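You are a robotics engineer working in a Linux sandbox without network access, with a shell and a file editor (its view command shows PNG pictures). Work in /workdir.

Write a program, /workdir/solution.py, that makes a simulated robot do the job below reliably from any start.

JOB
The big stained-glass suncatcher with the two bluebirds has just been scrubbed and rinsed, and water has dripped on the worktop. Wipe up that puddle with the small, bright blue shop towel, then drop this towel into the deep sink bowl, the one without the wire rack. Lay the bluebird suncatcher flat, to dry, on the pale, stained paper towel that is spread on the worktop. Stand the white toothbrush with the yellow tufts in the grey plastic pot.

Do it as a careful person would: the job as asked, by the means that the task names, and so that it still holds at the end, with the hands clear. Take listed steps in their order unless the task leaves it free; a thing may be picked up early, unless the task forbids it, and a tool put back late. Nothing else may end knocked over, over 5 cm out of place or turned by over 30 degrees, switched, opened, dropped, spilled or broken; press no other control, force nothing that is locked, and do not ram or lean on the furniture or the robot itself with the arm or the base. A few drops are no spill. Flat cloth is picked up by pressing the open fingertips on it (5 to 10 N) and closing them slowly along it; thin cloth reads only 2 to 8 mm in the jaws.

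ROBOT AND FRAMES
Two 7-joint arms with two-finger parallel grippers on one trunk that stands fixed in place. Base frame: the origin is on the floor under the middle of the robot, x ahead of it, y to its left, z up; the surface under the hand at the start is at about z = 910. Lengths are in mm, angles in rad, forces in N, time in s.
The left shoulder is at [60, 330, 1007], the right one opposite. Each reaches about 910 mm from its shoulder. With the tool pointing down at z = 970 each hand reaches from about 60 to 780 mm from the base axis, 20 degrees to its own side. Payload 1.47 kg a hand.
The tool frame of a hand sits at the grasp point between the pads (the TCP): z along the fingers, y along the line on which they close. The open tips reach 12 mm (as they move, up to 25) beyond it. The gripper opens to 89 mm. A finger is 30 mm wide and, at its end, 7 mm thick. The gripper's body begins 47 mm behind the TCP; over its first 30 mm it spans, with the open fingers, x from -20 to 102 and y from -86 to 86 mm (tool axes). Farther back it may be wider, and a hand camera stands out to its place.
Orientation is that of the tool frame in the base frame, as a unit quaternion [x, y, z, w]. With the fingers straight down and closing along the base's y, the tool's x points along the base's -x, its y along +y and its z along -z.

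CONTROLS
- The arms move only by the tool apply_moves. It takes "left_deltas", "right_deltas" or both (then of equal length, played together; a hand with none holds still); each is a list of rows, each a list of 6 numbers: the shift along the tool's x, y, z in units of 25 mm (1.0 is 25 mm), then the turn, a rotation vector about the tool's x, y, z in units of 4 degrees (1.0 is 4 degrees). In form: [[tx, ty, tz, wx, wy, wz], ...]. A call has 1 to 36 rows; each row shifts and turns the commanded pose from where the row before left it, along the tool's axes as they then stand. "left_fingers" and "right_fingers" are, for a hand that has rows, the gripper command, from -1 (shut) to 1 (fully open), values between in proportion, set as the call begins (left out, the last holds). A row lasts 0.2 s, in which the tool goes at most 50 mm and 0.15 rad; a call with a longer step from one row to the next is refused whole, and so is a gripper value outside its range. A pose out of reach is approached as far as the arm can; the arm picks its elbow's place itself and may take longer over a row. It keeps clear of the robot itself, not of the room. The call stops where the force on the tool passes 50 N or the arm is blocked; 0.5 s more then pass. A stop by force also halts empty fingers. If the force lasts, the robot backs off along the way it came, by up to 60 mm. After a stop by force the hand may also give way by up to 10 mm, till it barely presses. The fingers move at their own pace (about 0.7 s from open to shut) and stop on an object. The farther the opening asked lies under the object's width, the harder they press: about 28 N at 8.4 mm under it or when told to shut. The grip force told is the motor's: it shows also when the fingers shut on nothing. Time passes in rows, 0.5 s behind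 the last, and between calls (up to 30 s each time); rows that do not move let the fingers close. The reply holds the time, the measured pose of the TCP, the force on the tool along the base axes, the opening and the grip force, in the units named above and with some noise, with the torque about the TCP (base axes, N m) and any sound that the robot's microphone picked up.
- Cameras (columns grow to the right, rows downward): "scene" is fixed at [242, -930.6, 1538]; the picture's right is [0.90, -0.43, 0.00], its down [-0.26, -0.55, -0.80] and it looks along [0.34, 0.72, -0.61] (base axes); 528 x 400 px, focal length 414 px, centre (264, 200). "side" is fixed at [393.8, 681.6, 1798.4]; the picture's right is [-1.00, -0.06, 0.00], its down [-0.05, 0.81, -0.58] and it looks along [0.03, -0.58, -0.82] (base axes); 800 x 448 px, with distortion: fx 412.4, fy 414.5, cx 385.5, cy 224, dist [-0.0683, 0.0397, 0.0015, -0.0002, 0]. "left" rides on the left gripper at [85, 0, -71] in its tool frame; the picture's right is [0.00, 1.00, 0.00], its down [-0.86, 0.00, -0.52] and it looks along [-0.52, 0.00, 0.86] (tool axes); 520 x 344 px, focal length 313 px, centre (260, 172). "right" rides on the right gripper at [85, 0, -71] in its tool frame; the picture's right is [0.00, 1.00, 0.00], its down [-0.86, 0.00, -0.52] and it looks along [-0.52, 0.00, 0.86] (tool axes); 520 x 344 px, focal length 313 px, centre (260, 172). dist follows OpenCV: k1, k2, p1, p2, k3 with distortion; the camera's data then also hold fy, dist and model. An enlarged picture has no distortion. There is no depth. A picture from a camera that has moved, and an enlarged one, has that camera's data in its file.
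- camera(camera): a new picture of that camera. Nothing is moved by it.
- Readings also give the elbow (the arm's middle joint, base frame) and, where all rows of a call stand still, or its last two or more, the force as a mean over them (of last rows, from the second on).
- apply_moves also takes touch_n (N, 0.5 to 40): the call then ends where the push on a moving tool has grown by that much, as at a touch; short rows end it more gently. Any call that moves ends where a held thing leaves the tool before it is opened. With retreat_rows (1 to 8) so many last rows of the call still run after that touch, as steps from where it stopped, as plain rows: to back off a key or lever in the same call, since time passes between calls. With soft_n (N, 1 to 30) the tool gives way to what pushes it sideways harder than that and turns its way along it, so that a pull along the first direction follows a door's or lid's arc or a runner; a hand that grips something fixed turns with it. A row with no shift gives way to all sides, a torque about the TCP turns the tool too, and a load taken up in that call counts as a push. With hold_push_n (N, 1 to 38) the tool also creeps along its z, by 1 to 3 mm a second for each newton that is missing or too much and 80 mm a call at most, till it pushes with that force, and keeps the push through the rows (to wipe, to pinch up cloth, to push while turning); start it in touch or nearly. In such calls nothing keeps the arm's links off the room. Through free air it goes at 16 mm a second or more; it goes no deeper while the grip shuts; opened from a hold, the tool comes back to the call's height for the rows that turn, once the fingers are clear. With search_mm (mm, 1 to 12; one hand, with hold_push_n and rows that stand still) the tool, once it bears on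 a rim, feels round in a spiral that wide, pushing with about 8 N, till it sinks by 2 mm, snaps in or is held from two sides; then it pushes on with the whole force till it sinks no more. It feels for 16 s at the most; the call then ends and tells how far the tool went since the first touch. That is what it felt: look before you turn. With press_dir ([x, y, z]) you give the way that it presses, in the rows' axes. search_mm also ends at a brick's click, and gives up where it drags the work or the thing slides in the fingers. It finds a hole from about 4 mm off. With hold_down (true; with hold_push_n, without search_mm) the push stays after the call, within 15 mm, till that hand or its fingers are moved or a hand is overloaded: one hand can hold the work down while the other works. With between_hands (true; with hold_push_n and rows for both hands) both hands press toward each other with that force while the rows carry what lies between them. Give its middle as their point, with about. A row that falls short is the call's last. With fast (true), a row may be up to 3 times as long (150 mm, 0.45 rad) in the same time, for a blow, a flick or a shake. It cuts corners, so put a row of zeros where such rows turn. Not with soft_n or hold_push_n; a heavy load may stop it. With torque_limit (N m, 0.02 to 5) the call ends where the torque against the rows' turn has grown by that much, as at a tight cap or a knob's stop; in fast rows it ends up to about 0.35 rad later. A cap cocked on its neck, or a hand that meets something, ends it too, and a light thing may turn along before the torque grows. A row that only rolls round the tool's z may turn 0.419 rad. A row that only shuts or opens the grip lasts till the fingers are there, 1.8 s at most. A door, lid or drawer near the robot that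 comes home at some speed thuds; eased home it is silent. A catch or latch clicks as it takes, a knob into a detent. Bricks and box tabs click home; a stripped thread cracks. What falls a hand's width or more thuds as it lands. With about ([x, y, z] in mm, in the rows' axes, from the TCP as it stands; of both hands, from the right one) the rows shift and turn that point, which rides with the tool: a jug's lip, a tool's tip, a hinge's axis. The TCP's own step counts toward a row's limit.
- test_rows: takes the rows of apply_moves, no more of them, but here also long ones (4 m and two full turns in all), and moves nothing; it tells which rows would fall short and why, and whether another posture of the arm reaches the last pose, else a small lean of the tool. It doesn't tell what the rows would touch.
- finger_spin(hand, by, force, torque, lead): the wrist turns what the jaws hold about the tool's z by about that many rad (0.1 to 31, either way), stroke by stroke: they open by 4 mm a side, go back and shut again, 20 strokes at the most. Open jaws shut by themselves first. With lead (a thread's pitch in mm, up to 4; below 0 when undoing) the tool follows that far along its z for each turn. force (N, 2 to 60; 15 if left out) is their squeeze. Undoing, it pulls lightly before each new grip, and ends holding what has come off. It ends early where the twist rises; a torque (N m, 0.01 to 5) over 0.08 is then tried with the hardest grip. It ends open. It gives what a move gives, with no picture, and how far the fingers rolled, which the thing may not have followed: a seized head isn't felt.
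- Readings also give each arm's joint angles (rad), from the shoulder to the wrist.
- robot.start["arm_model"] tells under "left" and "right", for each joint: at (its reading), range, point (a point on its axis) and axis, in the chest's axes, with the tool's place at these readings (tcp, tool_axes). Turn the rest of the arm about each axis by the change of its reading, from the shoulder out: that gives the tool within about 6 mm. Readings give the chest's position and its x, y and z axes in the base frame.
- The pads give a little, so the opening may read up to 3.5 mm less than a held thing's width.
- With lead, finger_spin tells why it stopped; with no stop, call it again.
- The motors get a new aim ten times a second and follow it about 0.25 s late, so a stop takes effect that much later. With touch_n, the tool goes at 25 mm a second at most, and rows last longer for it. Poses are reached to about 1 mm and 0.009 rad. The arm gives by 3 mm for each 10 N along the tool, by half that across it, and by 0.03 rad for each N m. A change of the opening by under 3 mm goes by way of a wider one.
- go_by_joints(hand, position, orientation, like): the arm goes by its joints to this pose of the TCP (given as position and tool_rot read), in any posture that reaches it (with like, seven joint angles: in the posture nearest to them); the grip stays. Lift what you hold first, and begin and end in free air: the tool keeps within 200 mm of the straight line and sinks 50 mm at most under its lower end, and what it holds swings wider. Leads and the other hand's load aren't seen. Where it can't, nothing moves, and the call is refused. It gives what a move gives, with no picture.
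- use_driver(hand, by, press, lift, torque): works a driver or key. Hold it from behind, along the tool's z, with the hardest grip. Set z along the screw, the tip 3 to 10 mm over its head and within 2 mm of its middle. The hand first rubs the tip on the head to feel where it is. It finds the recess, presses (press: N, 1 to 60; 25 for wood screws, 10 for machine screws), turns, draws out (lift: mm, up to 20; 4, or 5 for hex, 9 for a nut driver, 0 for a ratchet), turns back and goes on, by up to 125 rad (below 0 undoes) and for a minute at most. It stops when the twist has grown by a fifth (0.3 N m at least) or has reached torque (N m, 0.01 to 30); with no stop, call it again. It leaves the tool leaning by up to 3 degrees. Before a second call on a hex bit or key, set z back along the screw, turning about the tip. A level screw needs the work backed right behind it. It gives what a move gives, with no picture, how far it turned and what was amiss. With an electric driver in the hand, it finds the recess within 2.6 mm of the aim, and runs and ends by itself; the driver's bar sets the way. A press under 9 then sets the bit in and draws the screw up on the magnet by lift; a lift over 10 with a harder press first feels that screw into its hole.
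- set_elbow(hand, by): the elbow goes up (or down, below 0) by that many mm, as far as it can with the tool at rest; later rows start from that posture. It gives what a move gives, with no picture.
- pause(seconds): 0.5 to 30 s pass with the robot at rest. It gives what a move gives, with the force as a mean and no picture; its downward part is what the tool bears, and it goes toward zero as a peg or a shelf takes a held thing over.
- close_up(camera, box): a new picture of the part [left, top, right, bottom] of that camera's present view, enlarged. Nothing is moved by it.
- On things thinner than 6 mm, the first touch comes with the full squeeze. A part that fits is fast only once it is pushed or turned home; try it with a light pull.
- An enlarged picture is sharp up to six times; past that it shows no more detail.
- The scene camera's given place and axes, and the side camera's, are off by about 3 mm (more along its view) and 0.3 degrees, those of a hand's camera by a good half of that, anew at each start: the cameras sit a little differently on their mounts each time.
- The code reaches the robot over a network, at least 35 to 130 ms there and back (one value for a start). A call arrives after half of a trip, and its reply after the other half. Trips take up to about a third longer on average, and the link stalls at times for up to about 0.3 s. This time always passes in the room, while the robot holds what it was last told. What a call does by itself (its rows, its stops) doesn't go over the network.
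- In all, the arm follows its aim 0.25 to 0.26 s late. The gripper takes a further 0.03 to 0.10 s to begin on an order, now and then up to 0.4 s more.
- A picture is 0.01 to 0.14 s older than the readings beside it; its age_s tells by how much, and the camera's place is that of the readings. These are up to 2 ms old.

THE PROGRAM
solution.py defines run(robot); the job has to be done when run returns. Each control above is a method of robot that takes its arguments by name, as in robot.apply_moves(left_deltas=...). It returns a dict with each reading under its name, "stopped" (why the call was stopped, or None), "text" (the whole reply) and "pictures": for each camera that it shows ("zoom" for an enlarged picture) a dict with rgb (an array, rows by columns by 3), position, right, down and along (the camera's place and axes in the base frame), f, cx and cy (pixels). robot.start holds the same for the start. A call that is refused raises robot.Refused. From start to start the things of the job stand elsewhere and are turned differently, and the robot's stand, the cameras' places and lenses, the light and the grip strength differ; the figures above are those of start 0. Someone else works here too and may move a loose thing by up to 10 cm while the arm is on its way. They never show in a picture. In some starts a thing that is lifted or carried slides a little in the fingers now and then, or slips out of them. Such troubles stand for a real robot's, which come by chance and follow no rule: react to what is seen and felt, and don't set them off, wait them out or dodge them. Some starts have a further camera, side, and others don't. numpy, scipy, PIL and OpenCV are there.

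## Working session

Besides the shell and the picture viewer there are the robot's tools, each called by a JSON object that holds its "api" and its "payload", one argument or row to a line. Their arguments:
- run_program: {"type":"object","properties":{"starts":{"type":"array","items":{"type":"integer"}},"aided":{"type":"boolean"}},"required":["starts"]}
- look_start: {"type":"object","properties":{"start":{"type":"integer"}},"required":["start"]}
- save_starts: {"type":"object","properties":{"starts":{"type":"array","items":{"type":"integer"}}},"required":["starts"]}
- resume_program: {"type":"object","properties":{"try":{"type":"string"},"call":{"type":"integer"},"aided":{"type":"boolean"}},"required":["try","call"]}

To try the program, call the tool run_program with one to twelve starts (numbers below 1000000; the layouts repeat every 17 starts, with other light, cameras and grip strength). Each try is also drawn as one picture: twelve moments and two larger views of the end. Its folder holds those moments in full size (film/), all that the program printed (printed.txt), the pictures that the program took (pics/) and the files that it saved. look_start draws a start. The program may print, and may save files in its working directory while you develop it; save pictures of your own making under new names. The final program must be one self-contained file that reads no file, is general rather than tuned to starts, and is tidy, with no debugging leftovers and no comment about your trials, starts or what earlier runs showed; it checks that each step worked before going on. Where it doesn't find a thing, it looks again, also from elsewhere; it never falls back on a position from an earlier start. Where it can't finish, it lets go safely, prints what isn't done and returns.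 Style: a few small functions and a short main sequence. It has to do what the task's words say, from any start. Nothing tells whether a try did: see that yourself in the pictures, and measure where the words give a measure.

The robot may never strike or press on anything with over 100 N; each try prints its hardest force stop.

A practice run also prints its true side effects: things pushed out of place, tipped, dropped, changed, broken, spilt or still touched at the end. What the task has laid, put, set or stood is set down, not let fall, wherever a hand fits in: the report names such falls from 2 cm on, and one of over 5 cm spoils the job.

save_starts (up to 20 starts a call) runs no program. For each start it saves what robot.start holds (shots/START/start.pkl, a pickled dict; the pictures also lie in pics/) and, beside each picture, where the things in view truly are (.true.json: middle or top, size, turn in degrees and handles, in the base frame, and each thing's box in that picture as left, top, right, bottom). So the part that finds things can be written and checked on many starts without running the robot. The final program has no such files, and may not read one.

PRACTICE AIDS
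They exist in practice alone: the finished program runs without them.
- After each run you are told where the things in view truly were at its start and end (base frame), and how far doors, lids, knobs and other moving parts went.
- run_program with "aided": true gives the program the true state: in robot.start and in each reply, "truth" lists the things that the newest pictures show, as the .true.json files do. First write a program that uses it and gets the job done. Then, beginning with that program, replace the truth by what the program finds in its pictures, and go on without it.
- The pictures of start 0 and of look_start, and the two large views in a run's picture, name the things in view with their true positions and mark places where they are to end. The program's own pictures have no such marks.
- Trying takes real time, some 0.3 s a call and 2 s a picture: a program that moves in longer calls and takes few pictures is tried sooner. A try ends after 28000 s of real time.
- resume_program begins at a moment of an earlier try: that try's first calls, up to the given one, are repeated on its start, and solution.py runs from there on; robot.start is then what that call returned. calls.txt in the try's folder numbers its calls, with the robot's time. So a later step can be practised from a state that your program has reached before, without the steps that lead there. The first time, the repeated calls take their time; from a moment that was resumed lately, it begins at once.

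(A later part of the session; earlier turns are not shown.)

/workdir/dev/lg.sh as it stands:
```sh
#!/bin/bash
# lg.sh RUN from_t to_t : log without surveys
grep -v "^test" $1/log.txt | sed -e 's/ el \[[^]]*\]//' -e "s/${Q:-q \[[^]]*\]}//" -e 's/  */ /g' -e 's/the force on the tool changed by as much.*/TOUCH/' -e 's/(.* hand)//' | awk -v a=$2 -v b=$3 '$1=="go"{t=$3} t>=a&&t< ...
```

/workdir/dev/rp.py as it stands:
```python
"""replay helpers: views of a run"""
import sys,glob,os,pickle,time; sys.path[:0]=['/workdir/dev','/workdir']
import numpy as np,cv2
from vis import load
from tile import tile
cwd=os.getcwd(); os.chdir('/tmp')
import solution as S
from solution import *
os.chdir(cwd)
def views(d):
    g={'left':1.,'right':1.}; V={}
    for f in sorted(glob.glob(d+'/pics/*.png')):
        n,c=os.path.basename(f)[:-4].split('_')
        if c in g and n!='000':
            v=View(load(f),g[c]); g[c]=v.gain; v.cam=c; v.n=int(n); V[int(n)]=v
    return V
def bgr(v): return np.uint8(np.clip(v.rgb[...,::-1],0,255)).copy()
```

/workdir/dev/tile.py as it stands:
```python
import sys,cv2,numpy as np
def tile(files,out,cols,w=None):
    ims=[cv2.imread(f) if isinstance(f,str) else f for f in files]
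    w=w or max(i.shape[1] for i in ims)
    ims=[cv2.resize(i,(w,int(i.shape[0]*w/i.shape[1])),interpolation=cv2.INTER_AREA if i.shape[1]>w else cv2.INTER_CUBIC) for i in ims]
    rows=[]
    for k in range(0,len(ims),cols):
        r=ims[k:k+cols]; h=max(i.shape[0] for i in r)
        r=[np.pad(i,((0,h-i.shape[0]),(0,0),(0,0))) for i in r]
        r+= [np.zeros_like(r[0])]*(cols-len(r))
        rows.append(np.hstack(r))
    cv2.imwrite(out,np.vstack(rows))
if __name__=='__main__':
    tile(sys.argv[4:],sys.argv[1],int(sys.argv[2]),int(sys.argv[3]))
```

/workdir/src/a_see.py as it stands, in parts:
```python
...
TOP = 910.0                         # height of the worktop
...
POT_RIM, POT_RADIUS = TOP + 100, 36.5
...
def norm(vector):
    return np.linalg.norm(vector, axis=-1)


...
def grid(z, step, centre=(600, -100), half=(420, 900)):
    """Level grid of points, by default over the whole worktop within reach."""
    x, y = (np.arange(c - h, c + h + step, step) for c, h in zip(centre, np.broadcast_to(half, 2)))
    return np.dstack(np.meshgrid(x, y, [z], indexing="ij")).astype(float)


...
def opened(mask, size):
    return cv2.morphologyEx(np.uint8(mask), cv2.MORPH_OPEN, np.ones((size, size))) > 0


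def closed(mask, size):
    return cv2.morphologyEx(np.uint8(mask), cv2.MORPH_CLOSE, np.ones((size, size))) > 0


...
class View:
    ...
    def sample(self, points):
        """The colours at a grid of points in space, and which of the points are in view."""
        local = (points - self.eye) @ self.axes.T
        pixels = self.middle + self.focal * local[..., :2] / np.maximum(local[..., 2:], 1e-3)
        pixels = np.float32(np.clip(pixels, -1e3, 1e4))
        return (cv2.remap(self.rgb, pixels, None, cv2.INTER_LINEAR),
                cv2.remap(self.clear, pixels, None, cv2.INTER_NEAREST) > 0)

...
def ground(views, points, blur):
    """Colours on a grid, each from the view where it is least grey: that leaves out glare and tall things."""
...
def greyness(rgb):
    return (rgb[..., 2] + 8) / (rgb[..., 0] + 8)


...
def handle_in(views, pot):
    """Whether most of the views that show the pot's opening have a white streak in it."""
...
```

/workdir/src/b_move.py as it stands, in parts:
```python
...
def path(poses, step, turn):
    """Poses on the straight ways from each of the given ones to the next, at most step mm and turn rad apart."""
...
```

View /workdir/runs/013_start104/film.png

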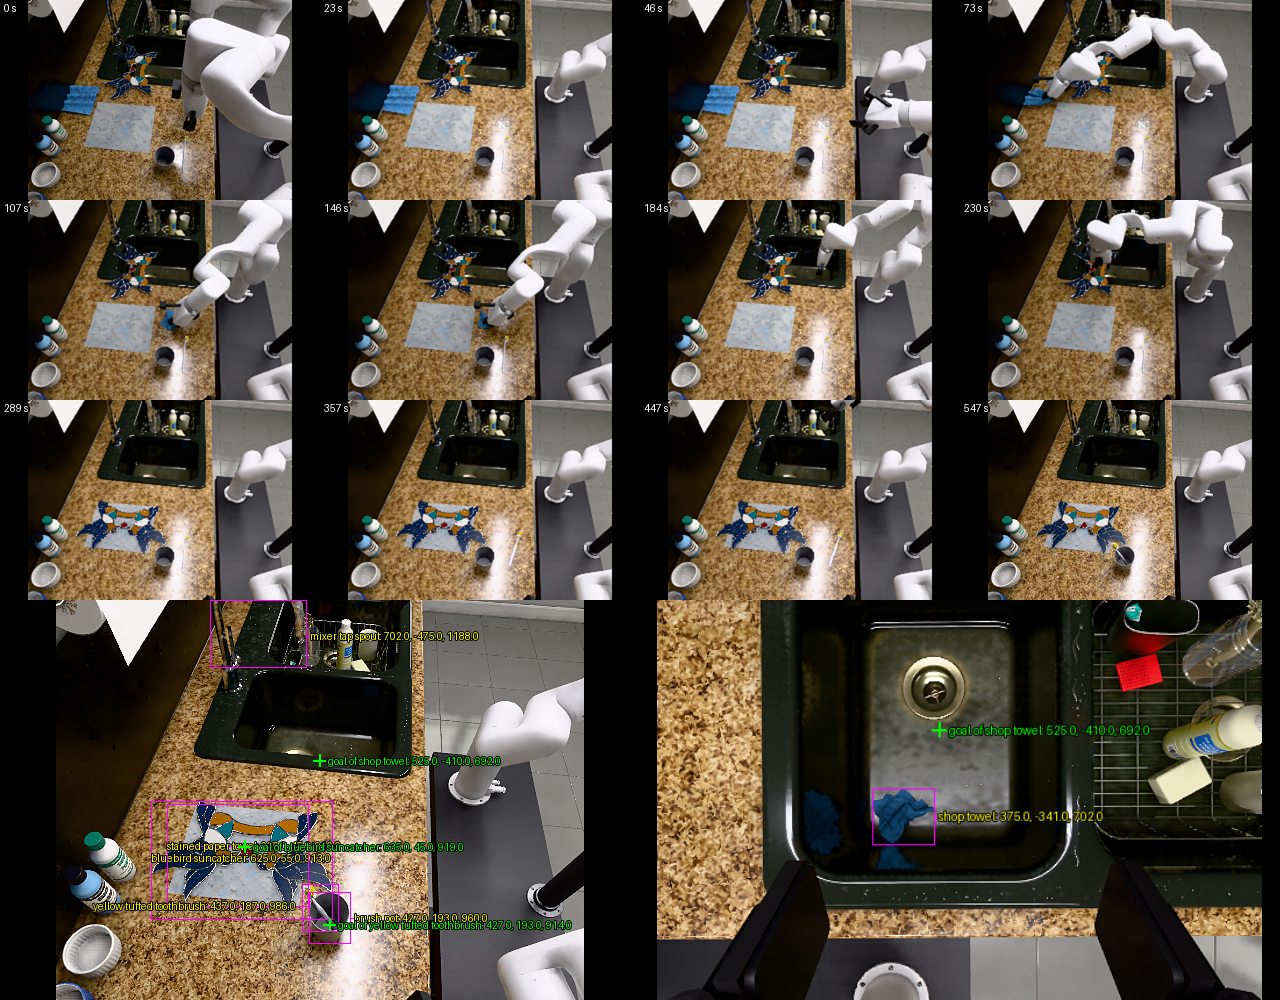

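```bash
cd /workdir && W=200 dev/lg.sh runs/013_start104 0 300
```

```text
go right 2.2 [ 360. -450. 1250.] [ 0.6 -1.5 -1.8] [ 0. 0. -1.] F [0.1, 0.9, -0.6] w 88.9 
 truth shop towel [861. -64. 919.] 0 None
 truth bluebird suncatcher [ 663. -282. 923.] -88.0 0
 truth stained paper towel [635. 45. 911.] 0 None
 truth yellow tufted toothbrush [346. 140. 916.] -91.0 89
 truth brush pot [427. 193. 960.] -179.0 0
go left 8.0 [ 360. 450. 1250.] [ 0. -0.5 2.1] [-0. -0. -1.] F [0.7, -0.8, -0.4] w 89.0 
 truth fresh paper towel [ 827. -200. 1393.] 0 None
 truth fresh paper towel [ 875. -200. 1380.] 0 None
 truth fresh paper towel [ 827. -200. 1393.] 0 None
go right 24.6 [ 360. -450. 1250.] [0. 1.5 1.6] [ 0.52 -0. -0.86] F [0.2, -0.2, -0.5] w 88.9 
go left 37.4 [ 360. 450. 1250.] [0.8 0.1 1.1] [ 0.52 0. -0.86] F [0.5, 0.2, -0.8] w 89.0 
SCENE pot [ 426. 192. 1010.] brush (array([349.7 , 60.24, 910. ]), np.float64(90.0)) sun (array([ 594.03, -285.73, 921.41]), np.float64(1.9)) paper [635.78 45.77] towel (array([864.73, -66.7 ]), 21681
go left 43.8 [ 324.79 114.38 1109.31] [-1.49 0.02 -1.11] [ 0.24 -0.75 -0.62] F [1.2, -0.8, -0.7] w 89.0 
go left 46.5 [ 253.04 48.32 1109.31] [-0.64 0.08 -0.51] [ 0.73 -0.3 -0.61] F [0.7, 0.0, -0.3] w 89.0 
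go left 48.7 [ 323.06 44.26 1112.6 ] [-1.06 -0.86 -0.1 ] [ 0.4 -0.43 -0.81] F [0.4, -0.7, 0.3] w 89.0 
go left 51.7 [ 360. 450. 1250.] [-0.1 1.5 2.1] [ 0.51 0. -0.86] F [-0.3, 0.1, 0.0] w 89.0 
WATER (array([327.74, -35.58]), array([393.74, 32.42]), 3244) Lying(point=array([350.49, 60.07, 910. ]), heading=np.float64(90.0))
go right 56.0 [ 791.08 -90.8 1039.32] [-0.48 -1.6 -2.92] [ 0.71 0.23 -0.67] F [-0.1, -0.4, -0.7] w 88.9 
 truth fresh paper towel [ 875. -200. 1380.] 0 None
 truth fresh paper towel [ 827. -200. 1393.] 0 None
CLOSE the towel (array([862.26, -64.5 ]), 21520.85435028274, np.False_)
go right 57.5 [828.08 -75.81 980. ] [-2.18 -3.09 -1.3 ] [ 0.63 0.21 -0.74] F [-0.1, 0.5, -0.9] w 69.8 
 truth fresh paper towel [ 875. -200. 1380.] 0 None
 truth fresh paper towel [ 827. -200. 1393.] 0 None
go right 61.1 [828.08 -75.81 915. ] [-0.98 -0.79 20. ] [ 0.64 0.21 -0.74] F [0.0, -0.3, -0.3] w 69.8 stopped in row 15 : TOUCH
go right 62.7 [827.1 -76.6 935. ] [0.6 0. 2.3] [ 0.64 0.21 -0.74] F [0.0, 0.8, 7.0] w 55.1 
 truth shop towel [864. -67. 919.] 0 None
go right 64.2 [827.7 -76.6 937.3] [ 0.3 -0.4 1.6] [ 0.65 0.22 -0.73] F [-0.5, -0.3, 8.9] w 40.0 
 truth shop towel [865. -68. 922.] 0 None
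go right 65.8 [828. -77. 938.9] [-0.1 1.1 0.6] [ 0.64 0.21 -0.74] F [-0.7, -0.8, 7.1] w 24.4 
go right 67.3 [827.9 -75.9 939.5] [-0.1 0. -0.1] [ 0.64 0.22 -0.74] F [0.0, 1.4, 7.4] w 10.2 
go right 73.3 [827.8 -75.9 939.4] [ 0.2 -0.5 -0.3] [ 0.65 0.22 -0.73] F [-0.9, -0.6, 8.5] w 2.5 
 truth shop towel [863. -71. 922.] 0 None
go right 76.0 [ 771.04 -95.25 1069.1 ] [-0.94 0.95 -9.1 ] [ 0.63 0.21 -0.74] F [-0.1, 0.1, -0.1] w 2.5 
 truth shop towel [ 804. -87. 1041.] 0 None
 truth fresh paper towel [ 875. -200. 1380.] 0 None
 truth fresh paper towel [ 827. -200. 1393.] 0 None
go right 80.6 [ 315.19 -25.58 1080.09] [ 0.71 -1.02 -0.69] [ 0.42 0. -0.91] F [0.9, 0.3, -0.9] w 2.5 
 truth shop towel [ 343. -31. 1050.] 0 None
go right 83.2 [315.19 -25.58 952.09] [-0.49 -1.72 0.91] [ 0.42 0. -0.91] F [0.0, -0.8, 0.2] w 2.5 
 truth shop towel [342. -32. 928.] 0 None
go right 84.9 [315.19 -25.58 920. ] [-0.59 -0.62 20.1 ] [ 0.42 0. -0.91] F [0.0, -0.7, 0.5] w 2.5 stopped in row 6 : TOUCH
 truth shop towel [340. -31. 920.] 0 None
go right 89.5 [405.8 -26.2 940.1] [-0.1 0.5 -0.6] [ 0.42 0. -0.91] F [-2.2, 0.2, 6.0] w 2.5 
 truth shop towel [419. -34. 920.] 0 None
go right 92.2 [315.19 -9.58 952.09] [ 0.01 -1.22 -3.09] [ 0.42 -0. -0.91] F [-0.5, -0.3, 0.0] w 2.5 
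 truth shop towel [331. -19. 924.] 0 None
go right 93.8 [315.19 -9.58 920. ] [ 0.51 -0.52 19.8 ] [ 0.42 0. -0.91] F [0.1, -0.4, 1.2] w 2.5 stopped in row 5 : TOUCH
 truth shop towel [330. -19. 919.] 0 None
go right 98.3 [406.9 -10.1 939.8] [ 0.1 0.4 -0.2] [ 0.42 0. -0.91] F [-1.1, 0.1, 5.0] w 2.6 
 truth shop towel [415. -19. 919.] 0 None
go right 101.1 [315.19 6.42 952.09] [-0.19 -1.52 -2.29] [ 0.42 0. -0.91] F [-0.6, -0.3, -0.1] w 2.5 
 truth shop towel [327. -3. 925.] 0 None
go right 102.7 [315.19 6.42 920. ] [ 0.11 -0.92 19.6 ] [ 0.42 0. -0.91] F [-0.5, -0.8, 0.3] w 2.5 stopped in row 5 : TOUCH
 truth shop towel [327. -3. 919.] 0 None
go right 107.2 [406.5 5.5 939.6] [0.1 0.6 0.1] [ 0.42 0. -0.91] F [-1.9, 0.1, 5.7] w 2.4 
 truth shop towel [415. -3. 918.] 0 None
go right 110.0 [315.19 22.42 952.09] [ 1.51 -1.62 -3.29] [ 0.42 0. -0.91] F [-0.3, 0.4, 0.3] w 2.6 
 truth shop towel [328. 12. 924.] 0 None
go right 111.5 [315.19 22.42 920. ] [ 1.71 -0.92 19.8 ] [ 0.42 -0. -0.91] F [-0.5, -0.1, 0.8] w 2.6 stopped in row 5 : TOUCH
 truth shop towel [327. 13. 919.] 0 None
go right 116.0 [408.1 21.5 939.8] [-0.8 0.9 -0.3] [ 0.42 0. -0.91] F [-2.1, 0.4, 5.0] w 2.5 
 truth shop towel [414. 14. 918.] 0 None
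go right 119.0 [315.19 -25.58 952.09] [ 1.01 -2.12 -3.09] [ 0.42 0. -0.91] F [-0.4, -1.4, -0.1] w 2.8 
 truth shop towel [328. -33. 925.] 0 None
go right 120.5 [315.19 -25.58 920. ] [ 1.21 -1.52 19.8 ] [ 0.42 0. -0.91] F [0.8, 0.5, 1.3] w 2.8 stopped in row 5 : TOUCH
 truth shop towel [327. -33. 919.] 0 None
go right 125.9 [430.4 -27.1 939.8] [-1.1 1.7 -0.1] [ 0.42 0. -0.91] F [-2.6, -0.4, 7.3] w 2.3 
 truth shop towel [440. -32. 919.] 0 None
go right 128.8 [315.19 -9.58 952.09] [ 1.01 -2.12 -2.49] [ 0.42 -0. -0.91] F [0.2, 0.4, 0.4] w 2.8 
 truth shop towel [327. -18. 925.] 0 None
go right 130.4 [315.19 -9.58 920. ] [ 1.51 -1.52 19.9 ] [ 0.42 -0. -0.91] F [-0.1, -0.8, 1.7] w 2.8 stopped in row 5 : TOUCH
 truth shop towel [327. -18. 919.] 0 None
go right 135.7 [430.7 -11.1 939.9] [-0.9 0.9 -0.2] [ 0.42 0. -0.91] F [-1.5, -0.7, 7.0] w 2.6 
 truth shop towel [439. -17. 919.] 0 None
go right 138.7 [315.19 6.42 952.09] [ 1.31 -2.12 -2.69] [ 0.42 -0. -0.91] F [-1.0, 0.4, 0.5] w 2.8 
 truth shop towel [327. -2. 925.] 0 None
go right 140.3 [315.19 6.42 920. ] [ 0.31 -0.52 20. ] [ 0.42 -0. -0.91] F [0.2, -0.7, 1.1] w 2.8 stopped in row 5 : TOUCH
 truth shop towel [326. -1. 919.] 0 None
go right 145.6 [429.5 5.9 940. ] [ 0. 1. -0.5] [ 0.42 0. -0.91] F [-1.5, 0.4, 5.8] w 2.5 
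 truth shop towel [439. 0. 919.] 0 None
go right 148.6 [315.19 22.42 952.09] [-0.99 -2.12 -3.59] [ 0.42 -0. -0.91] F [-0.3, 0.4, 1.0] w 2.8 
 truth shop towel [324. 14. 924.] 0 None
go right 150.1 [315.19 22.42 920. ] [-0.09 -1.42 19.9 ] [ 0.42 -0. -0.91] F [0.4, -0.3, 0.6] w 2.8 stopped in row 5 : TOUCH
 truth shop towel [325. 14. 919.] 0 None
go right 155.4 [429.1 21. 939.9] [-0.5 1.5 -0.1] [ 0.42 0. -0.91] F [-2.1, -0.1, 3.8] w 2.8 
 truth shop towel [437. 16. 919.] 0 None
go right 160.6 [ 363.82 -228.44 1200. ] [-0.12 -0.76 -3.1 ] [ 0.42 0. -0.91] F [0.1, 0.4, -0.2] w 2.8 
 truth shop towel [ 375. -235. 1167.] 0 None
go left 163.8 [ 328.6 111.43 1109.31] [-2.8 3.57 -0.61] [ 0.24 -0.75 -0.62] F [-0.5, -0.5, 0.0] w 89.0 
go left 166.4 [ 257.01 45.21 1109.31] [-0.11 2.09 -0.41] [ 0.73 -0.3 -0.61] F [0.3, 0.3, -0.2] w 89.0 
go left 168.5 [ 327.04 41.31 1112.6 ] [-0.74 2.49 0.4 ] [ 0.4 -0.43 -0.81] F [-0.2, -0.3, 0.2] w 89.0 
go left 171.5 [ 360. 450. 1250.] [-1.3 0.8 1.8] [ 0.51 0. -0.86] F [-0.2, -0.2, 0.2] w 89.0 
WATER None Lying(point=array([350.29, 60.26, 910. ]), heading=np.float64(90.0))
go right 174.2 [ 403. -388.62 1105. ] [ 2.3 -1.48 -3.6 ] [ 0.17 0. -0.99] F [-0.6, 0.2, -0.4] w 2.8 
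 truth shop towel [ 409. -395. 1070.] 0 None
go right 177.0 [ 403. -388.62 965. ] [ 0.5 -1.98 -1.7 ] [ 0.17 0. -0.99] F [0.5, -0.2, 0.1] w 2.8 
 truth shop towel [ 407. -396. 931.] 0 None
go right 182.5 [ 403. -388.62 865. ] [ 0.69 -0.78 -1.7 ] [ 0.17 0. -0.99] F [-0.1, 1.2, 0.5] w 2.8 
 truth shop towel [ 408. -394. 831.] 0 None
 truth brush cup [ 655. -734. 795.] -93.0 0
go right 184.5 [ 403. -388.62 865. ] [ 0.69 -0.68 -1.5 ] [ 0.17 0. -0.99] F [-0.1, 0.8, 0.7] w 88.8 
 truth shop towel [ 375. -341. 702.] 0 None
go right 187.6 [ 403. -388.62 1105. ] [ 2.1 -0.78 -1.4 ] [ 0.17 0. -0.99] F [0.6, 0.2, -0.2] w 88.8 
go right 188.4 [ 403. -388.62 1110. ] [ 2.19 -0.88 -1.5 ] [ 0.17 0. -0.99] F [-0.2, 0.2, -0.2] w 88.8 
go right 189.7 [ 360. -450. 1250.] [ 1.6 -0.8 0. ] [ 0.17 0. -0.99] F [0.3, 0.3, 0.5] w 88.8 
go left 191.7 [ 360. 450. 1250.] [-1.2 0.9 1.7] [ 0.51 0. -0.86] F [0.6, -0.7, 0.1] w 89.0 
 truth fresh paper towel [ 875. -200. 1380.] 0 None
 truth fresh paper towel [ 827. -200. 1393.] 0 None
go right 205.6 [ 360. -450. 1250.] [-0.8 0.6 0.8] [ 0.52 -0. -0.85] F [-0.2, -0.5, -0.4] w 88.8 
go left 218.6 [ 360. 450. 1250.] [-0.2 0. 0.2] [ 0.52 -0. -0.85] F [-1.0, 0.8, 0.0] w 89.0 
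SCENE pot [ 426. 192. 1010.] brush (array([350.94, 60.33, 910. ]), np.float64(91.0)) sun (array([ 593.52, -285.07, 923.45]), np.float64(2.0)) paper [634.8 45.45] towel (array([ 392.11, -331.04]), 2236
go right 226.1 [ 592.22 -248.8 1058.82] [ 1.08 1.7 -0.22] [ 0.02 -0.51 -0.86] F [0.2, 0.4, -0.2] w 88.8 
 truth fresh paper towel [ 875. -200. 1380.] 0 None
CLOSE the suncatcher Lying(point=array([ 593.57, -283.37, 923.19]), heading=np.float64(2.1192260443632875))
go right 229.0 [ 595.57 -283.29 980. ] [ 0.83 0.19 -0.5 ] [ 0.01 -0.21 -0.98] F [0.0, 0.0, 0.5] w 48.7 
go right 230.1 [ 595.57 -283.29 965. ] [ 1.03 0.19 -0.4 ] [ 0.01 -0.21 -0.98] F [-0.1, 0.1, 0.0] w 48.7 
go right 232.1 [ 595.57 -283.29 937.59] [-0.37 0.29 0.31] [ 0.01 -0.21 -0.98] F [-0.8, 0.1, 0.3] w 48.7 
go right 234.0 [ 595.57 -283.29 937.59] [-0.37 0.29 0.61] [ 0.01 -0.21 -0.98] F [-1.1, 0.2, 1.2] w 34.9 
go right 236.2 [ 595.57 -283.29 962.59] [-0.47 0.09 -0.09] [ 0. -0.21 -0.98] F [-0.3, -0.3, -4.8] w 34.9 
 truth bluebird suncatcher [ 663. -283. 946.] -89.0 1
HANG [-13.77 -2.14] [0.0, 0.19, -0.03]
go right 243.5 [624.94 -12.51 962.59] [-1.14 -0.49 -0.19] [ 0.2 0.01 -0.98] F [-0.4, -0.7, -4.4] w 34.9 
 truth bluebird suncatcher [624. 55. 946.] 1.0 0
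go right 245.9 [624.94 -12.51 920. ] [-0.14 0.01 18. ] [ 0.2 0.01 -0.98] F [0.4, 0.1, -1.8] w 34.9 stopped in row 9 : TOUCH
 truth bluebird suncatcher [625. 56. 922.] 1.0 0
go right 247.4 [624.8 -12.5 938. ] [0. 0. 0.1] [ 0.21 0.01 -0.98] F [0.6, -0.4, -0.1] w 48.4 
 truth bluebird suncatcher [625. 55. 913.] 1.0 0
go right 249.2 [624.8 -12.5 968. ] [ 0. -0.6 0.7] [ 0.21 0.01 -0.98] F [0.0, 0.4, -0.8] w 48.4 
go right 250.9 [ 624.8 -12.5 1110. ] [-0.3 0.6 -0.8] [ 0.21 0. -0.98] F [-0.1, 0.9, 0.1] w 48.4 
 truth fresh paper towel [ 827. -200. 1393.] 0 None
 truth fresh paper towel [ 875. -200. 1380.] 0 None
go right 254.3 [ 360. -450. 1250.] [0. 0.2 0.2] [ 0.21 0.01 -0.98] F [0.5, 0.2, -0.1] w 88.3 
go left 258.9 [ 360. 450. 1250.] [-0.1 -0.2 -0.3] [ 0.51 -0. -0.86] F [0.0, 0.7, -0.4] w 89.0 
 truth fresh paper towel [ 827. -200. 1393.] 0 None
 truth fresh paper towel [ 875. -200. 1380.] 0 None
 truth fresh paper towel [ 827. -200. 1393.] 0 None
go right 272.6 [ 360. -450. 1250.] [-0.6 -0.7 2.2] [ 0.52 -0.01 -0.85] F [0.0, -0.4, 0.3] w 88.3 
go left 285.4 [ 360. 450. 1250.] [ 0.8 0.9 -1.2] [ 0.52 -0. -0.86] F [-0.1, 0.0, -0.6] w 89.0 
SCENE pot [ 426. 192. 1010.] brush (array([349.34, 60.06, 910. ]), np.float64(90.0)) sun (array([623.82, -13.88, 915.87]), np.float64(90.8)) paper False towel (array([ 358.02, -363.76]), 2181) puddle 
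TROUBLE the paper towel is not to be seen
go right 289.0 [ 360. -450. 1250.] [-0.2 -0.7 2.1] [ 0.52 -0.01 -0.86] F [0.2, 0.1, 0.2] w 88.3 
go left 290.7 [ 360. 450. 1250.] [ 1.1 1. -1.7] [ 0.52 -0. -0.86] F [0.3, 0.1, -0.5] w 89.0 
 truth fresh paper towel [ 875. -200. 1380.] 0 None
```

```bash
cd /workdir && W=260 dev/lg.sh runs/013_start104 286 600 | grep -v "fresh paper"
```

```text
go right 289.0 [ 360. -450. 1250.] [-0.2 -0.7 2.1] [ 0.52 -0.01 -0.86] F [0.2, 0.1, 0.2] w 88.3 
go left 290.7 [ 360. 450. 1250.] [ 1.1 1. -1.7] [ 0.52 -0. -0.86] F [0.3, 0.1, -0.5] w 89.0 
go right 304.8 [ 360. -450. 1250.] [-0.9 -0.4 -0.1] [ 0.52 0. -0.85] F [0.1, -0.3, 0.0] w 88.3 
go left 317.8 [ 360. 450. 1250.] [-0.9 -0.2 0.1] [ 0.52 -0. -0.86] F [-0.3, 0.7, -0.2] w 89.0 
SCENE pot [ 426. 192. 1010.] brush (array([350.01, 60.23, 910. ]), np.float64(90.0)) sun (array([623.4 , -15.36, 918.43]), np.float64(90.7)) paper [652.75 45.65] towel (array([ 353.32, -355.1 ]), 2135) puddle (array([714.88, 425.07]), 380)
go left 324.6 [ 350.01 70.74 1040.97] [-0.41 1.66 1.43] [-0. 0.64 -0.77] F [-0.9, -0.7, 0.0] w 89.0 
CLOSE the toothbrush Lying(point=array([347.04, 58.28, 910. ]), heading=np.float64(89.0))
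go left 326.4 [347.81 102.33 983.03] [0.69 0.27 2.77] [ 0.01 0.64 -0.77] F [-0.1, 0.0, -0.2] w 35.6 
go left 327.9 [347.81 102.33 958.03] [-0.41 -0.53 1.57] [ 0.01 0.64 -0.77] F [0.4, 0.0, -0.2] w 35.6 
go left 328.9 [348.21 102.87 956.45] [-0.71 -0.37 1.85] [ 0.01 0.64 -0.77] F [0.1, -0.2, 0.2] w 35.6 
go left 330.8 [348.21 102.87 930.03] [-0.41 0.53 8.37] [ 0.01 0.64 -0.77] F [0.1, -0.1, 0.0] w 35.6 stopped in row 7 : TOUCH
go left 331.8 [347.8 103.4 940.9] [ 0.2 -1. -0.5] [ 0.01 0.64 -0.77] F [0.0, -0.4, -0.6] w 35.6 
go left 333.7 [347.8 103.4 940.9] [ 0.2 -1. -0.6] [ 0.01 0.64 -0.77] F [1.0, 0.2, -0.2] w 6.2 
 truth yellow tufted toothbrush [344. 140. 916.] -100.0 89
go left 335.1 [347.8 103.4 970.9] [ 0. -0.1 -0.1] [ 0.01 0.64 -0.77] F [0.1, 0.7, -0.6] w 6.2 
 truth yellow tufted toothbrush [344. 141. 946.] -98.0 89
go left 337.7 [ 347.8 103.4 1120.9] [-1.3 -1.3 -0.2] [ 0.01 0.64 -0.77] F [0.2, 0.1, 0.4] w 0.0 stopped in row 8 : the held thing left the tool; the commanded pose is now the measured one
 truth yellow tufted toothbrush [308. 113. 919.] 165.0 92
TROUBLE the thing slipped out of the fingers
go right 338.5 [ 360. -450. 1250.] [-0.5 -0.2 -0.2] [ 0.52 -0. -0.86] F [-0.4, -0.8, 0.1] w 88.3 
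go left 342.0 [ 360. 450. 1250.] [-1.4 1. 0.6] [ 0.01 0.64 -0.77] F [0.8, -0.4, -0.3] w 88.4 
go right 357.0 [ 360. -450. 1250.] [-2.2 -0.8 1.4] [ 0.51 0. -0.86] F [-0.4, 0.3, -0.1] w 88.3 
go left 369.8 [ 360. 450. 1250.] [1.3 0.8 0.5] [ 0.52 0.01 -0.85] F [-0.7, -0.1, 0.1] w 88.4 
SCENE pot [ 426. 192. 1010.] brush (array([288.97, 37.09, 910. ]), np.float64(76.0)) sun (array([623.62, -13.77, 917.38]), np.float64(91.0)) paper [653.97 46.83] towel (array([ 393.01, -331.6 ]), 2243) puddle (array([636.25, 491.29]), 348)
go left 374.9 [ 345.36 274.52 1209.31] [ 0.44 -0.02 -0.51] [ 0.55 -0.56 -0.62] F [-0.3, -0.3, -0.5] w 88.4 
go left 377.5 [ 310.95 183.27 1209.31] [-0.55 0.73 -0.41] [ 0.79 0.06 -0.62] F [-0.5, 0.1, -0.2] w 88.4 
go left 379.6 [ 375.33 211.11 1212.6 ] [ 0.57 0.09 -1.3 ] [ 0.55 -0.2 -0.81] F [-0.1, 0.5, 0.1] w 88.4 
go left 381.8 [ 360. 450. 1250.] [0. 2.2 1.9] [ 0.51 0. -0.86] F [-0.8, -1.1, 0.1] w 88.4 
go left 385.7 [ 291.51 47.28 1040.97] [-0.41 -0.68 0.13] [ 0.16 0.63 -0.76] F [-0.1, -0.5, 0.2] w 88.4 
CLOSE the toothbrush Lying(point=array([283.62, 34.19, 910. ]), heading=np.float64(74.0))
go left 387.3 [295.76 76.54 983.03] [-0.66 -0.24 -1.53] [ 0.17 0.62 -0.76] F [-0.3, 0.1, 0.8] w 36.3 
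go left 388.8 [295.76 76.54 958.03] [-0.66 -0.04 -0.83] [ 0.17 0.62 -0.76] F [-0.4, -0.8, -0.7] w 36.3 
go left 390.7 [295.76 76.54 930.03] [-0.46 0.66 8.47] [ 0.17 0.62 -0.76] F [-0.5, -0.2, 0.7] w 36.3 stopped in row 7 : TOUCH
go left 391.6 [295.3 77.2 941. ] [ 0.2 -0.3 0.6] [ 0.17 0.62 -0.76] F [0.6, -0.6, -0.2] w 36.3 
go left 393.6 [295.3 77.2 941. ] [ 0.2 -0.3 0.5] [ 0.17 0.62 -0.76] F [-0.5, 0.7, -0.2] w 6.4 
go left 394.9 [295.3 77.2 971. ] [-0.1 -0.1 -0.1] [ 0.17 0.62 -0.76] F [0.3, 0.5, -0.1] w 6.4 
 truth yellow tufted toothbrush [306. 114. 949.] 163.0 91
go left 396.9 [ 295.3 77.2 1121. ] [ 0.5 -1.9 1.3] [ 0.18 0.62 -0.77] F [-1.0, 0.6, -0.1] w 6.4 
 truth yellow tufted toothbrush [ 307. 112. 1100.] 163.0 91
go left 398.5 [ 352.91 154.8 1130.97] [-0.81 1.6 -1.07] [ 0.17 0.62 -0.76] F [0.5, -0.2, -0.8] w 6.4 
 truth yellow tufted toothbrush [ 363. 193. 1107.] 163.0 91
POT [ 426.5 192.5 1010. ]
go left 404.0 [ 402.34 200.69 1174.67] [-0.24 -0.19 0.43] [ 0.72 -0.26 -0.65] F [0.9, -0.6, -1.6] w 6.4 
 truth yellow tufted toothbrush [ 423. 193. 1137.] -108.0 2
go left 405.1 [ 402.34 200.69 1159.67] [-0.04 -0.49 0.43] [ 0.72 -0.26 -0.65] F [0.3, -0.4, 0.0] w 6.4 
 truth yellow tufted toothbrush [ 424. 193. 1122.] -108.0 2
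go left 409.1 [ 402.34 200.69 1079.67] [-0.44 0.21 0.23] [ 0.72 -0.27 -0.64] F [-0.3, -0.1, -0.3] w 6.4 
 truth yellow tufted toothbrush [ 423. 194. 1042.] -108.0 2
go left 411.6 [ 426.97 191.45 1049.35] [ 0.13 -1.15 1.65] [ 0.6 -0.23 -0.77] F [0.4, 0.1, 0.3] w 6.4 
 truth yellow tufted toothbrush [ 442. 185. 1010.] -108.0 11
go left 413.4 [ 426.97 191.45 1019.35] [-0.07 -0.15 14.75] [ 0.6 -0.23 -0.76] F [-0.1, -1.3, 1.1] w 6.4 stopped in row 7 : TOUCH
 truth yellow tufted toothbrush [442. 187. 993.] -108.0 12
go left 416.3 [ 426.9 191.3 1180. ] [ 0.4 0.7 -2.2] [ 0.6 -0.23 -0.77] F [-0.1, -0.5, 0.0] w 6.4 
 truth yellow tufted toothbrush [ 442. 187. 1136.] -108.0 12
go left 423.0 [295.5 76.9 971.5] [-1.1 0.3 -2.1] [ 0.17 0.62 -0.76] F [0.8, 0.4, 0.8] w 6.4 
 truth yellow tufted toothbrush [305. 114. 947.] 163.0 92
TROUBLE the brush does not stand on the bottom of the pot
go left 425.5 [295.5 76.9 920. ] [-1. -0.9 21.3] [ 0.17 0.62 -0.76] F [-0.1, 0.6, 0.8] w 6.4 stopped in row 9 : TOUCH
 truth yellow tufted toothbrush [306. 113. 919.] 163.0 92
go left 427.2 [294.5 76. 941.3] [0.1 0. 0. ] [ 0.17 0.62 -0.76] F [0.0, -0.5, -0.4] w 30.9 
go right 428.0 [ 360. -450. 1250.] [-2.3 -0.6 1. ] [ 0.51 0. -0.86] F [0.9, 0.0, 0.7] w 88.3 
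go left 430.9 [ 294.5 76. 1110. ] [ 2. 0. -0.5] [ 0.17 0.62 -0.76] F [-0.5, -0.1, 0.0] w 30.9 
go left 434.4 [ 360. 450. 1250.] [-0.1 0.3 1.7] [ 0.17 0.62 -0.76] F [1.2, -0.4, -0.3] w 88.6 
go right 450.4 [ 360. -450. 1250.] [-0.4 -0.2 0.8] [ 0.52 -0. -0.86] F [-0.4, 0.2, 0.1] w 88.3 
go left 463.5 [ 360. 450. 1250.] [-0.6 -1. 1.2] [ 0.52 0. -0.85] F [-0.4, 0.6, -0.6] w 88.6 
SCENE pot [ 426. 192. 1010.] brush (array([283.61, 33.99, 910. ]), np.float64(74.0)) sun (array([624.63, -14.26, 915.81]), np.float64(90.8)) paper [655.79 45.68] towel (array([ 353.36, -354.24]), 2125) puddle (array([713.1 , 425.19]), 436)
go left 469.6 [ 345.36 274.52 1209.31] [-1.16 -1.12 1.49] [ 0.55 -0.56 -0.62] F [-0.3, 0.1, 0.5] w 88.6 
go left 472.3 [ 310.95 183.27 1209.31] [-0.95 -0.47 0.19] [ 0.79 0.06 -0.62] F [0.1, 0.3, 0.4] w 88.6 
go left 474.4 [ 375.33 211.11 1212.6 ] [-0.33 -0.71 0.3 ] [ 0.55 -0.2 -0.81] F [0.4, 0.6, 0.5] w 88.6 
go left 476.6 [ 360. 450. 1250.] [1.6 1.8 0.6] [ 0.52 -0. -0.86] F [-0.1, 1.4, 0.9] w 88.6 
go left 480.6 [ 286.51 44.09 1040.97] [-0.31 1.01 -0.07] [ 0.18 0.62 -0.77] F [-0.4, -0.2, 0.1] w 88.6 
CLOSE the toothbrush Lying(point=array([278.59, 34.63, 910. ]), heading=np.float64(72.0))
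go left 482.2 [292.2 76.54 983.03] [ 0.4 1.76 -0.93] [ 0.19 0.62 -0.76] F [-0.7, -0.3, 0.2] w 36.1 
go left 483.7 [292.2 76.54 958.03] [-0.4 -0.04 -0.13] [ 0.19 0.62 -0.76] F [-0.3, 0.2, 0.4] w 36.1 
go left 485.6 [292.2 76.54 930.03] [-1.1 -0.54 8.57] [ 0.19 0.62 -0.76] F [-1.3, 0.6, 1.2] w 36.1 stopped in row 7 : TOUCH
go left 486.6 [291.1 76. 941.1] [-0.2 0. -0.7] [ 0.19 0.62 -0.76] F [-0.1, 0.5, -0.3] w 36.1 
go left 488.5 [291.1 76. 941.1] [-0.2 0. -0.7] [ 0.19 0.62 -0.76] F [0.6, 0.0, -0.7] w 6.0 
go left 489.9 [291.1 76. 971.1] [ 0.6 0.5 -0.3] [ 0.19 0.61 -0.77] F [0.4, 0.2, 0.1] w 6.0 
 truth yellow tufted toothbrush [304. 114. 949.] 161.0 91
go left 491.8 [ 291.1 76. 1121.1] [ 1.6 -1. 0.2] [ 0.2 0.61 -0.77] F [-0.1, 0.0, 0.6] w 6.0 
 truth yellow tufted toothbrush [ 305. 112. 1100.] 161.0 91
go left 493.4 [ 351.66 157.37 1130.97] [1.34 0.23 0.63] [ 0.2 0.61 -0.77] F [0.3, 0.5, -0.5] w 6.0 
 truth yellow tufted toothbrush [ 366. 195. 1110.] 161.0 91
POT [ 426.5 192.5 1010. ]
go left 498.9 [ 403.1 199.57 1175.84] [0.9 1.63 0.06] [ 0.71 -0.27 -0.65] F [0.1, -0.4, -0.5] w 6.0 
 truth yellow tufted toothbrush [ 425. 193. 1136.] -106.0 2
go left 500.1 [ 403.1 199.57 1160.84] [1. 1.83 0.26] [ 0.71 -0.27 -0.65] F [0.2, -0.1, 0.1] w 6.0 
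 truth yellow tufted toothbrush [ 425. 193. 1121.] -106.0 2
go left 501.0 [ 402.09 197.73 1160.59] [1.21 1.07 0.21] [ 0.71 -0.27 -0.65] F [0.8, -0.8, -0.6] w 6.0 
go left 505.0 [ 403.1 199.57 1080.84] [ 1.1 -0.17 -0.24] [ 0.71 -0.27 -0.65] F [0.5, 0.4, -0.3] w 6.0 
 truth yellow tufted toothbrush [ 425. 191. 1041.] -106.0 2
go left 507.4 [ 427.9 190.26 1050.32] [ 0.1 0.54 -0.02] [ 0.6 -0.23 -0.77] F [-0.1, 0.4, -0.1] w 6.0 
 truth yellow tufted toothbrush [ 442. 185. 1007.] -106.0 7
go left 509.1 [ 427.9 190.26 1020.32] [-0.4 -0.26 15.88] [ 0.6 -0.23 -0.77] F [-0.5, -0.2, -0.1] w 6.0 stopped in row 6 : TOUCH
 truth yellow tufted toothbrush [442. 185. 993.] -106.0 8
go left 510.8 [ 427.5 190. 1036.2] [0. 0.1 0.1] [ 0.6 -0.23 -0.77] F [0.8, -0.6, 0.1] w 31.9 
 truth yellow tufted toothbrush [437. 187. 986.] -98.0 30
go left 512.9 [ 382.59 206.85 1093.85] [0.41 0.45 1.05] [ 0.6 -0.23 -0.77] F [0.0, -1.0, -0.7] w 31.9 
go right 513.7 [ 360. -450. 1250.] [0. 0. 0.7] [ 0.52 -0.01 -0.86] F [0.8, -0.7, 0.2] w 88.3 
go left 515.4 [ 382.59 206.85 1110. ] [ 1.01 1.75 -0.1 ] [ 0.6 -0.23 -0.77] F [0.1, -0.9, -0.3] w 31.9 
go left 517.6 [ 360. 450. 1250.] [ 3.3 0.8 -1.3] [ 0.6 -0.23 -0.77] F [-0.2, 0.1, 1.3] w 88.4 
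go right 534.2 [ 360. -450. 1250.] [0.6 3.9 0.9] [ 0.52 -0. -0.86] F [-1.1, -0.5, 0.4] w 88.3 
go left 547.3 [ 360. 450. 1250.] [-1.2 1. 0.8] [ 0.52 -0. -0.86] F [-1.1, -0.3, 0.5] w 88.4 
SCENE pot [ 426. 192. 1010.] brush (array([532. , 81.89, 910. ]), np.float64(136.0)) sun (array([622.91, -13.61, 917.9 ]), np.float64(90.6)) paper False towel (array([ 353.65, -286.54]), 2158) puddle (array([714.18, 425.28]), 400)
```

```bash
cd /workdir && ls runs/013_start104/pics | grep png | tr '\n' ' '; grep -n camera runs/013_start104/calls.txt | awk '{print $1,$2,$3}' | tr '\n' ';' | cut -c1-2500
```

```text
000_left.png 000_right.png 000_scene.png 000_side.png 008_right.png 010_right.png 013_right.png 015_right.png 017_right.png 020_right.png 023_left.png 026_left.png 028_left.png 030_left.png 033_left.png 035_left.png 040_left.png 044_left.png 047_left.png 052_right.png 104_left.png 107_left.png 110_left.png 126_right.png 129_right.png 131_right.png 133_right.png 135_right.png 137_right.png 141_left.png 143_left.png 145_left.png 147_left.png 149_left.png 151_left.png 156_right.png 176_right.png 178_right.png 180_right.png 182_right.png 184_right.png 186_right.png 190_left.png 192_left.png 194_left.png 196_left.png 198_left.png 200_left.png 208_right.png 210_right.png 212_right.png 214_right.png 216_right.png 218_right.png 222_left.png 224_left.png 226_left.png 228_left.png 230_left.png 232_left.png 237_left.png 253_right.png 255_right.png 257_right.png 259_right.png 261_right.png 263_right.png 267_left.png 269_left.png 271_left.png 273_left.png 275_left.png 277_left.png 281_left.png 285_left.png 288_left.png 292_left.png 304_left.png 309_left.png 312_left.png 324_right.png 326_right.png 328_right.png 330_right.png 333_right.png 335_right.png 338_left.png 340_left.png 342_left.png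 344_left.png 346_left.png 348_left.png 352_left.png 356_left.png 359_left.png 363_left.png 374_left.png 381_left.png 384_left.png 393_right.png 395_right.png 398_right.png 400_right.png 402_right.png 404_right.png 407_left.png 409_left.png 411_left.png 413_left.png 415_left.png 417_left.png 6:6 13.1 s;8:8 15.5 s;10:10 17.6 s;12:12 19.2 s;14:14 21.2 s;16:16 23.0 s;19:19 26.0 s;21:21 28.4 s;23:23 30.4 s;25:25 32.0 s;27:27 34.0 s;29:29 35.9 s;33:33 43.9 s;36:36 46.7 s;39:39 48.8 s;43:43 56.1 s;82:82 163.8 s;85:85 166.5 s;88:88 168.6 s;102:102 194.2 s;104:104 196.6 s;106:106 198.6 s;108:108 200.2 s;110:110 202.2 s;112:112 204.1 s;115:115 207.2 s;117:117 209.6 s;119:119 211.6 s;121:121 213.2 s;123:123 215.2 s;125:125 217.0 s;129:129 226.2 s;146:146 261.2 s;148:148 263.6 s;150:150 265.6 s;152:152 267.2 s;154:154 269.2 s;156:156 271.1 s;159:159 274.0 s;161:161 276.4 s;163:163 278.4 s;165:165 280.1 s;167:167 282.1 s;169:169 283.9 s;176:176 293.3 s;178:178 295.7 s;180:180 297.8 s;182:182 299.4 s;184:184 301.4 s;186:186 303.2 s;189:189 306.4 s;191:191 308.8 s;193:193 310.8 s;195:195 312.4 s;197:197 314.4 s;199:199 316.2 s;203:203 324.7 s;218:218 345.6 s;220:220 348.0 s;222:222 350.0 s;224:224 351.6 s;226:226 353.6 s;228:228 355.4 s;231:231 358.4 s;233:233 360.8 s;235:235 362.8 s;237:237 364.4 s;239:239 366.4 s;241:241 368.2 s;245:245 374.9 s;248:248 377.6 s;251:251 379.6 s;255:255 385.8 s;266:266 398.6 s;271:271 409.2 s;274:274 413.5 s;285:285 439.0 s;287:287 441.4 s;289:289 443.4 s;291:291 445.0 s;293:293 447.0 s;295:295 448.8 s;298:298 452.0 s;300:300 454.4 s;302:302 456.4 s;304:304 458.1 s;306:306 460.1 s;308:308 461.9 s;312:312 469.7 s;315:315 472.3 s;318:318 474.4 s;322:322 480.6 s;333:333 493.5 s;339:339 505.0 s;342:342 509.2 s;351:351 522.6 s;353:353 525.0 s;355:355 527.2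 s;357:357 528.8 s;359:359 530.9 s;361:361 532.7 s;364:364 535.8 s;366:366 538.2 s;368:368 540.2 s;370:370 541.9 s;372:372 543.9 s;374:374 545.7 s;
```

```bash
cd /workdir && cat > dev/t21.py <<'E'
import sys; sys.path.insert(0,'/workdir/dev')
from rp import *
V=views('/workdir/runs/013_start104')
pot=np.array([426.5,192.5,1010.])
ims=[]
for n in (309,312,381,384):
    v=V[n]; pts=grid(POT_RIM,1,pot[:2],45); op=norm(pts-pot)<POT_RADIUS-10
    rgb,seen=v.sample(pts)
    th=cv2.morphologyEx(rgb.min(-1), cv2.MORPH_TOPHAT, np.ones((15, 15)))[op]
    print(n,seen[op].all(),seen[op].mean(),np.percentile(th,[80,90,93,96,99]), handle_in([v],pot))
    ims.append(bgr(v))
cv2.imwrite('/workdir/dev/o1.png',np.vstack([np.hstack(ims[:2]),np.hstack(ims[2:])]))
vs=[V[n] for n in V if 176<=n<=200]
pts=grid(TOP,2,(600,50),300)
rgb,seen=ground(vs,pts,1)
pale = opened(closed((greyness(rgb) > 0.82) & (greyness(rgb) < 1.6) & (rgb[..., 1] > 125), 5), 7)
a=np.uint8(np.clip(rgb[::-1,::-1,::-1],0,255)); b=np.dstack([np.uint8(pale[::-1,::-1])*255]*3)
cv2.imwrite('/workdir/dev/o2.png',cv2.resize(np.hstack([a,b]),None,fx=1.6,fy=1.6))
E
python3 dev/t21.py
```

```text
309 True 1.0 [12.52 39.52 50.05 58.53 68.  ] True
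312 True 1.0 [ 6.96 14.89 24.9  44.91 77.24] False
381 True 1.0 [11.   36.8  43.7  51.4  69.68] True
384 True 1.0 [ 8.14 23.37 42.46 66.82 86.22] True
```

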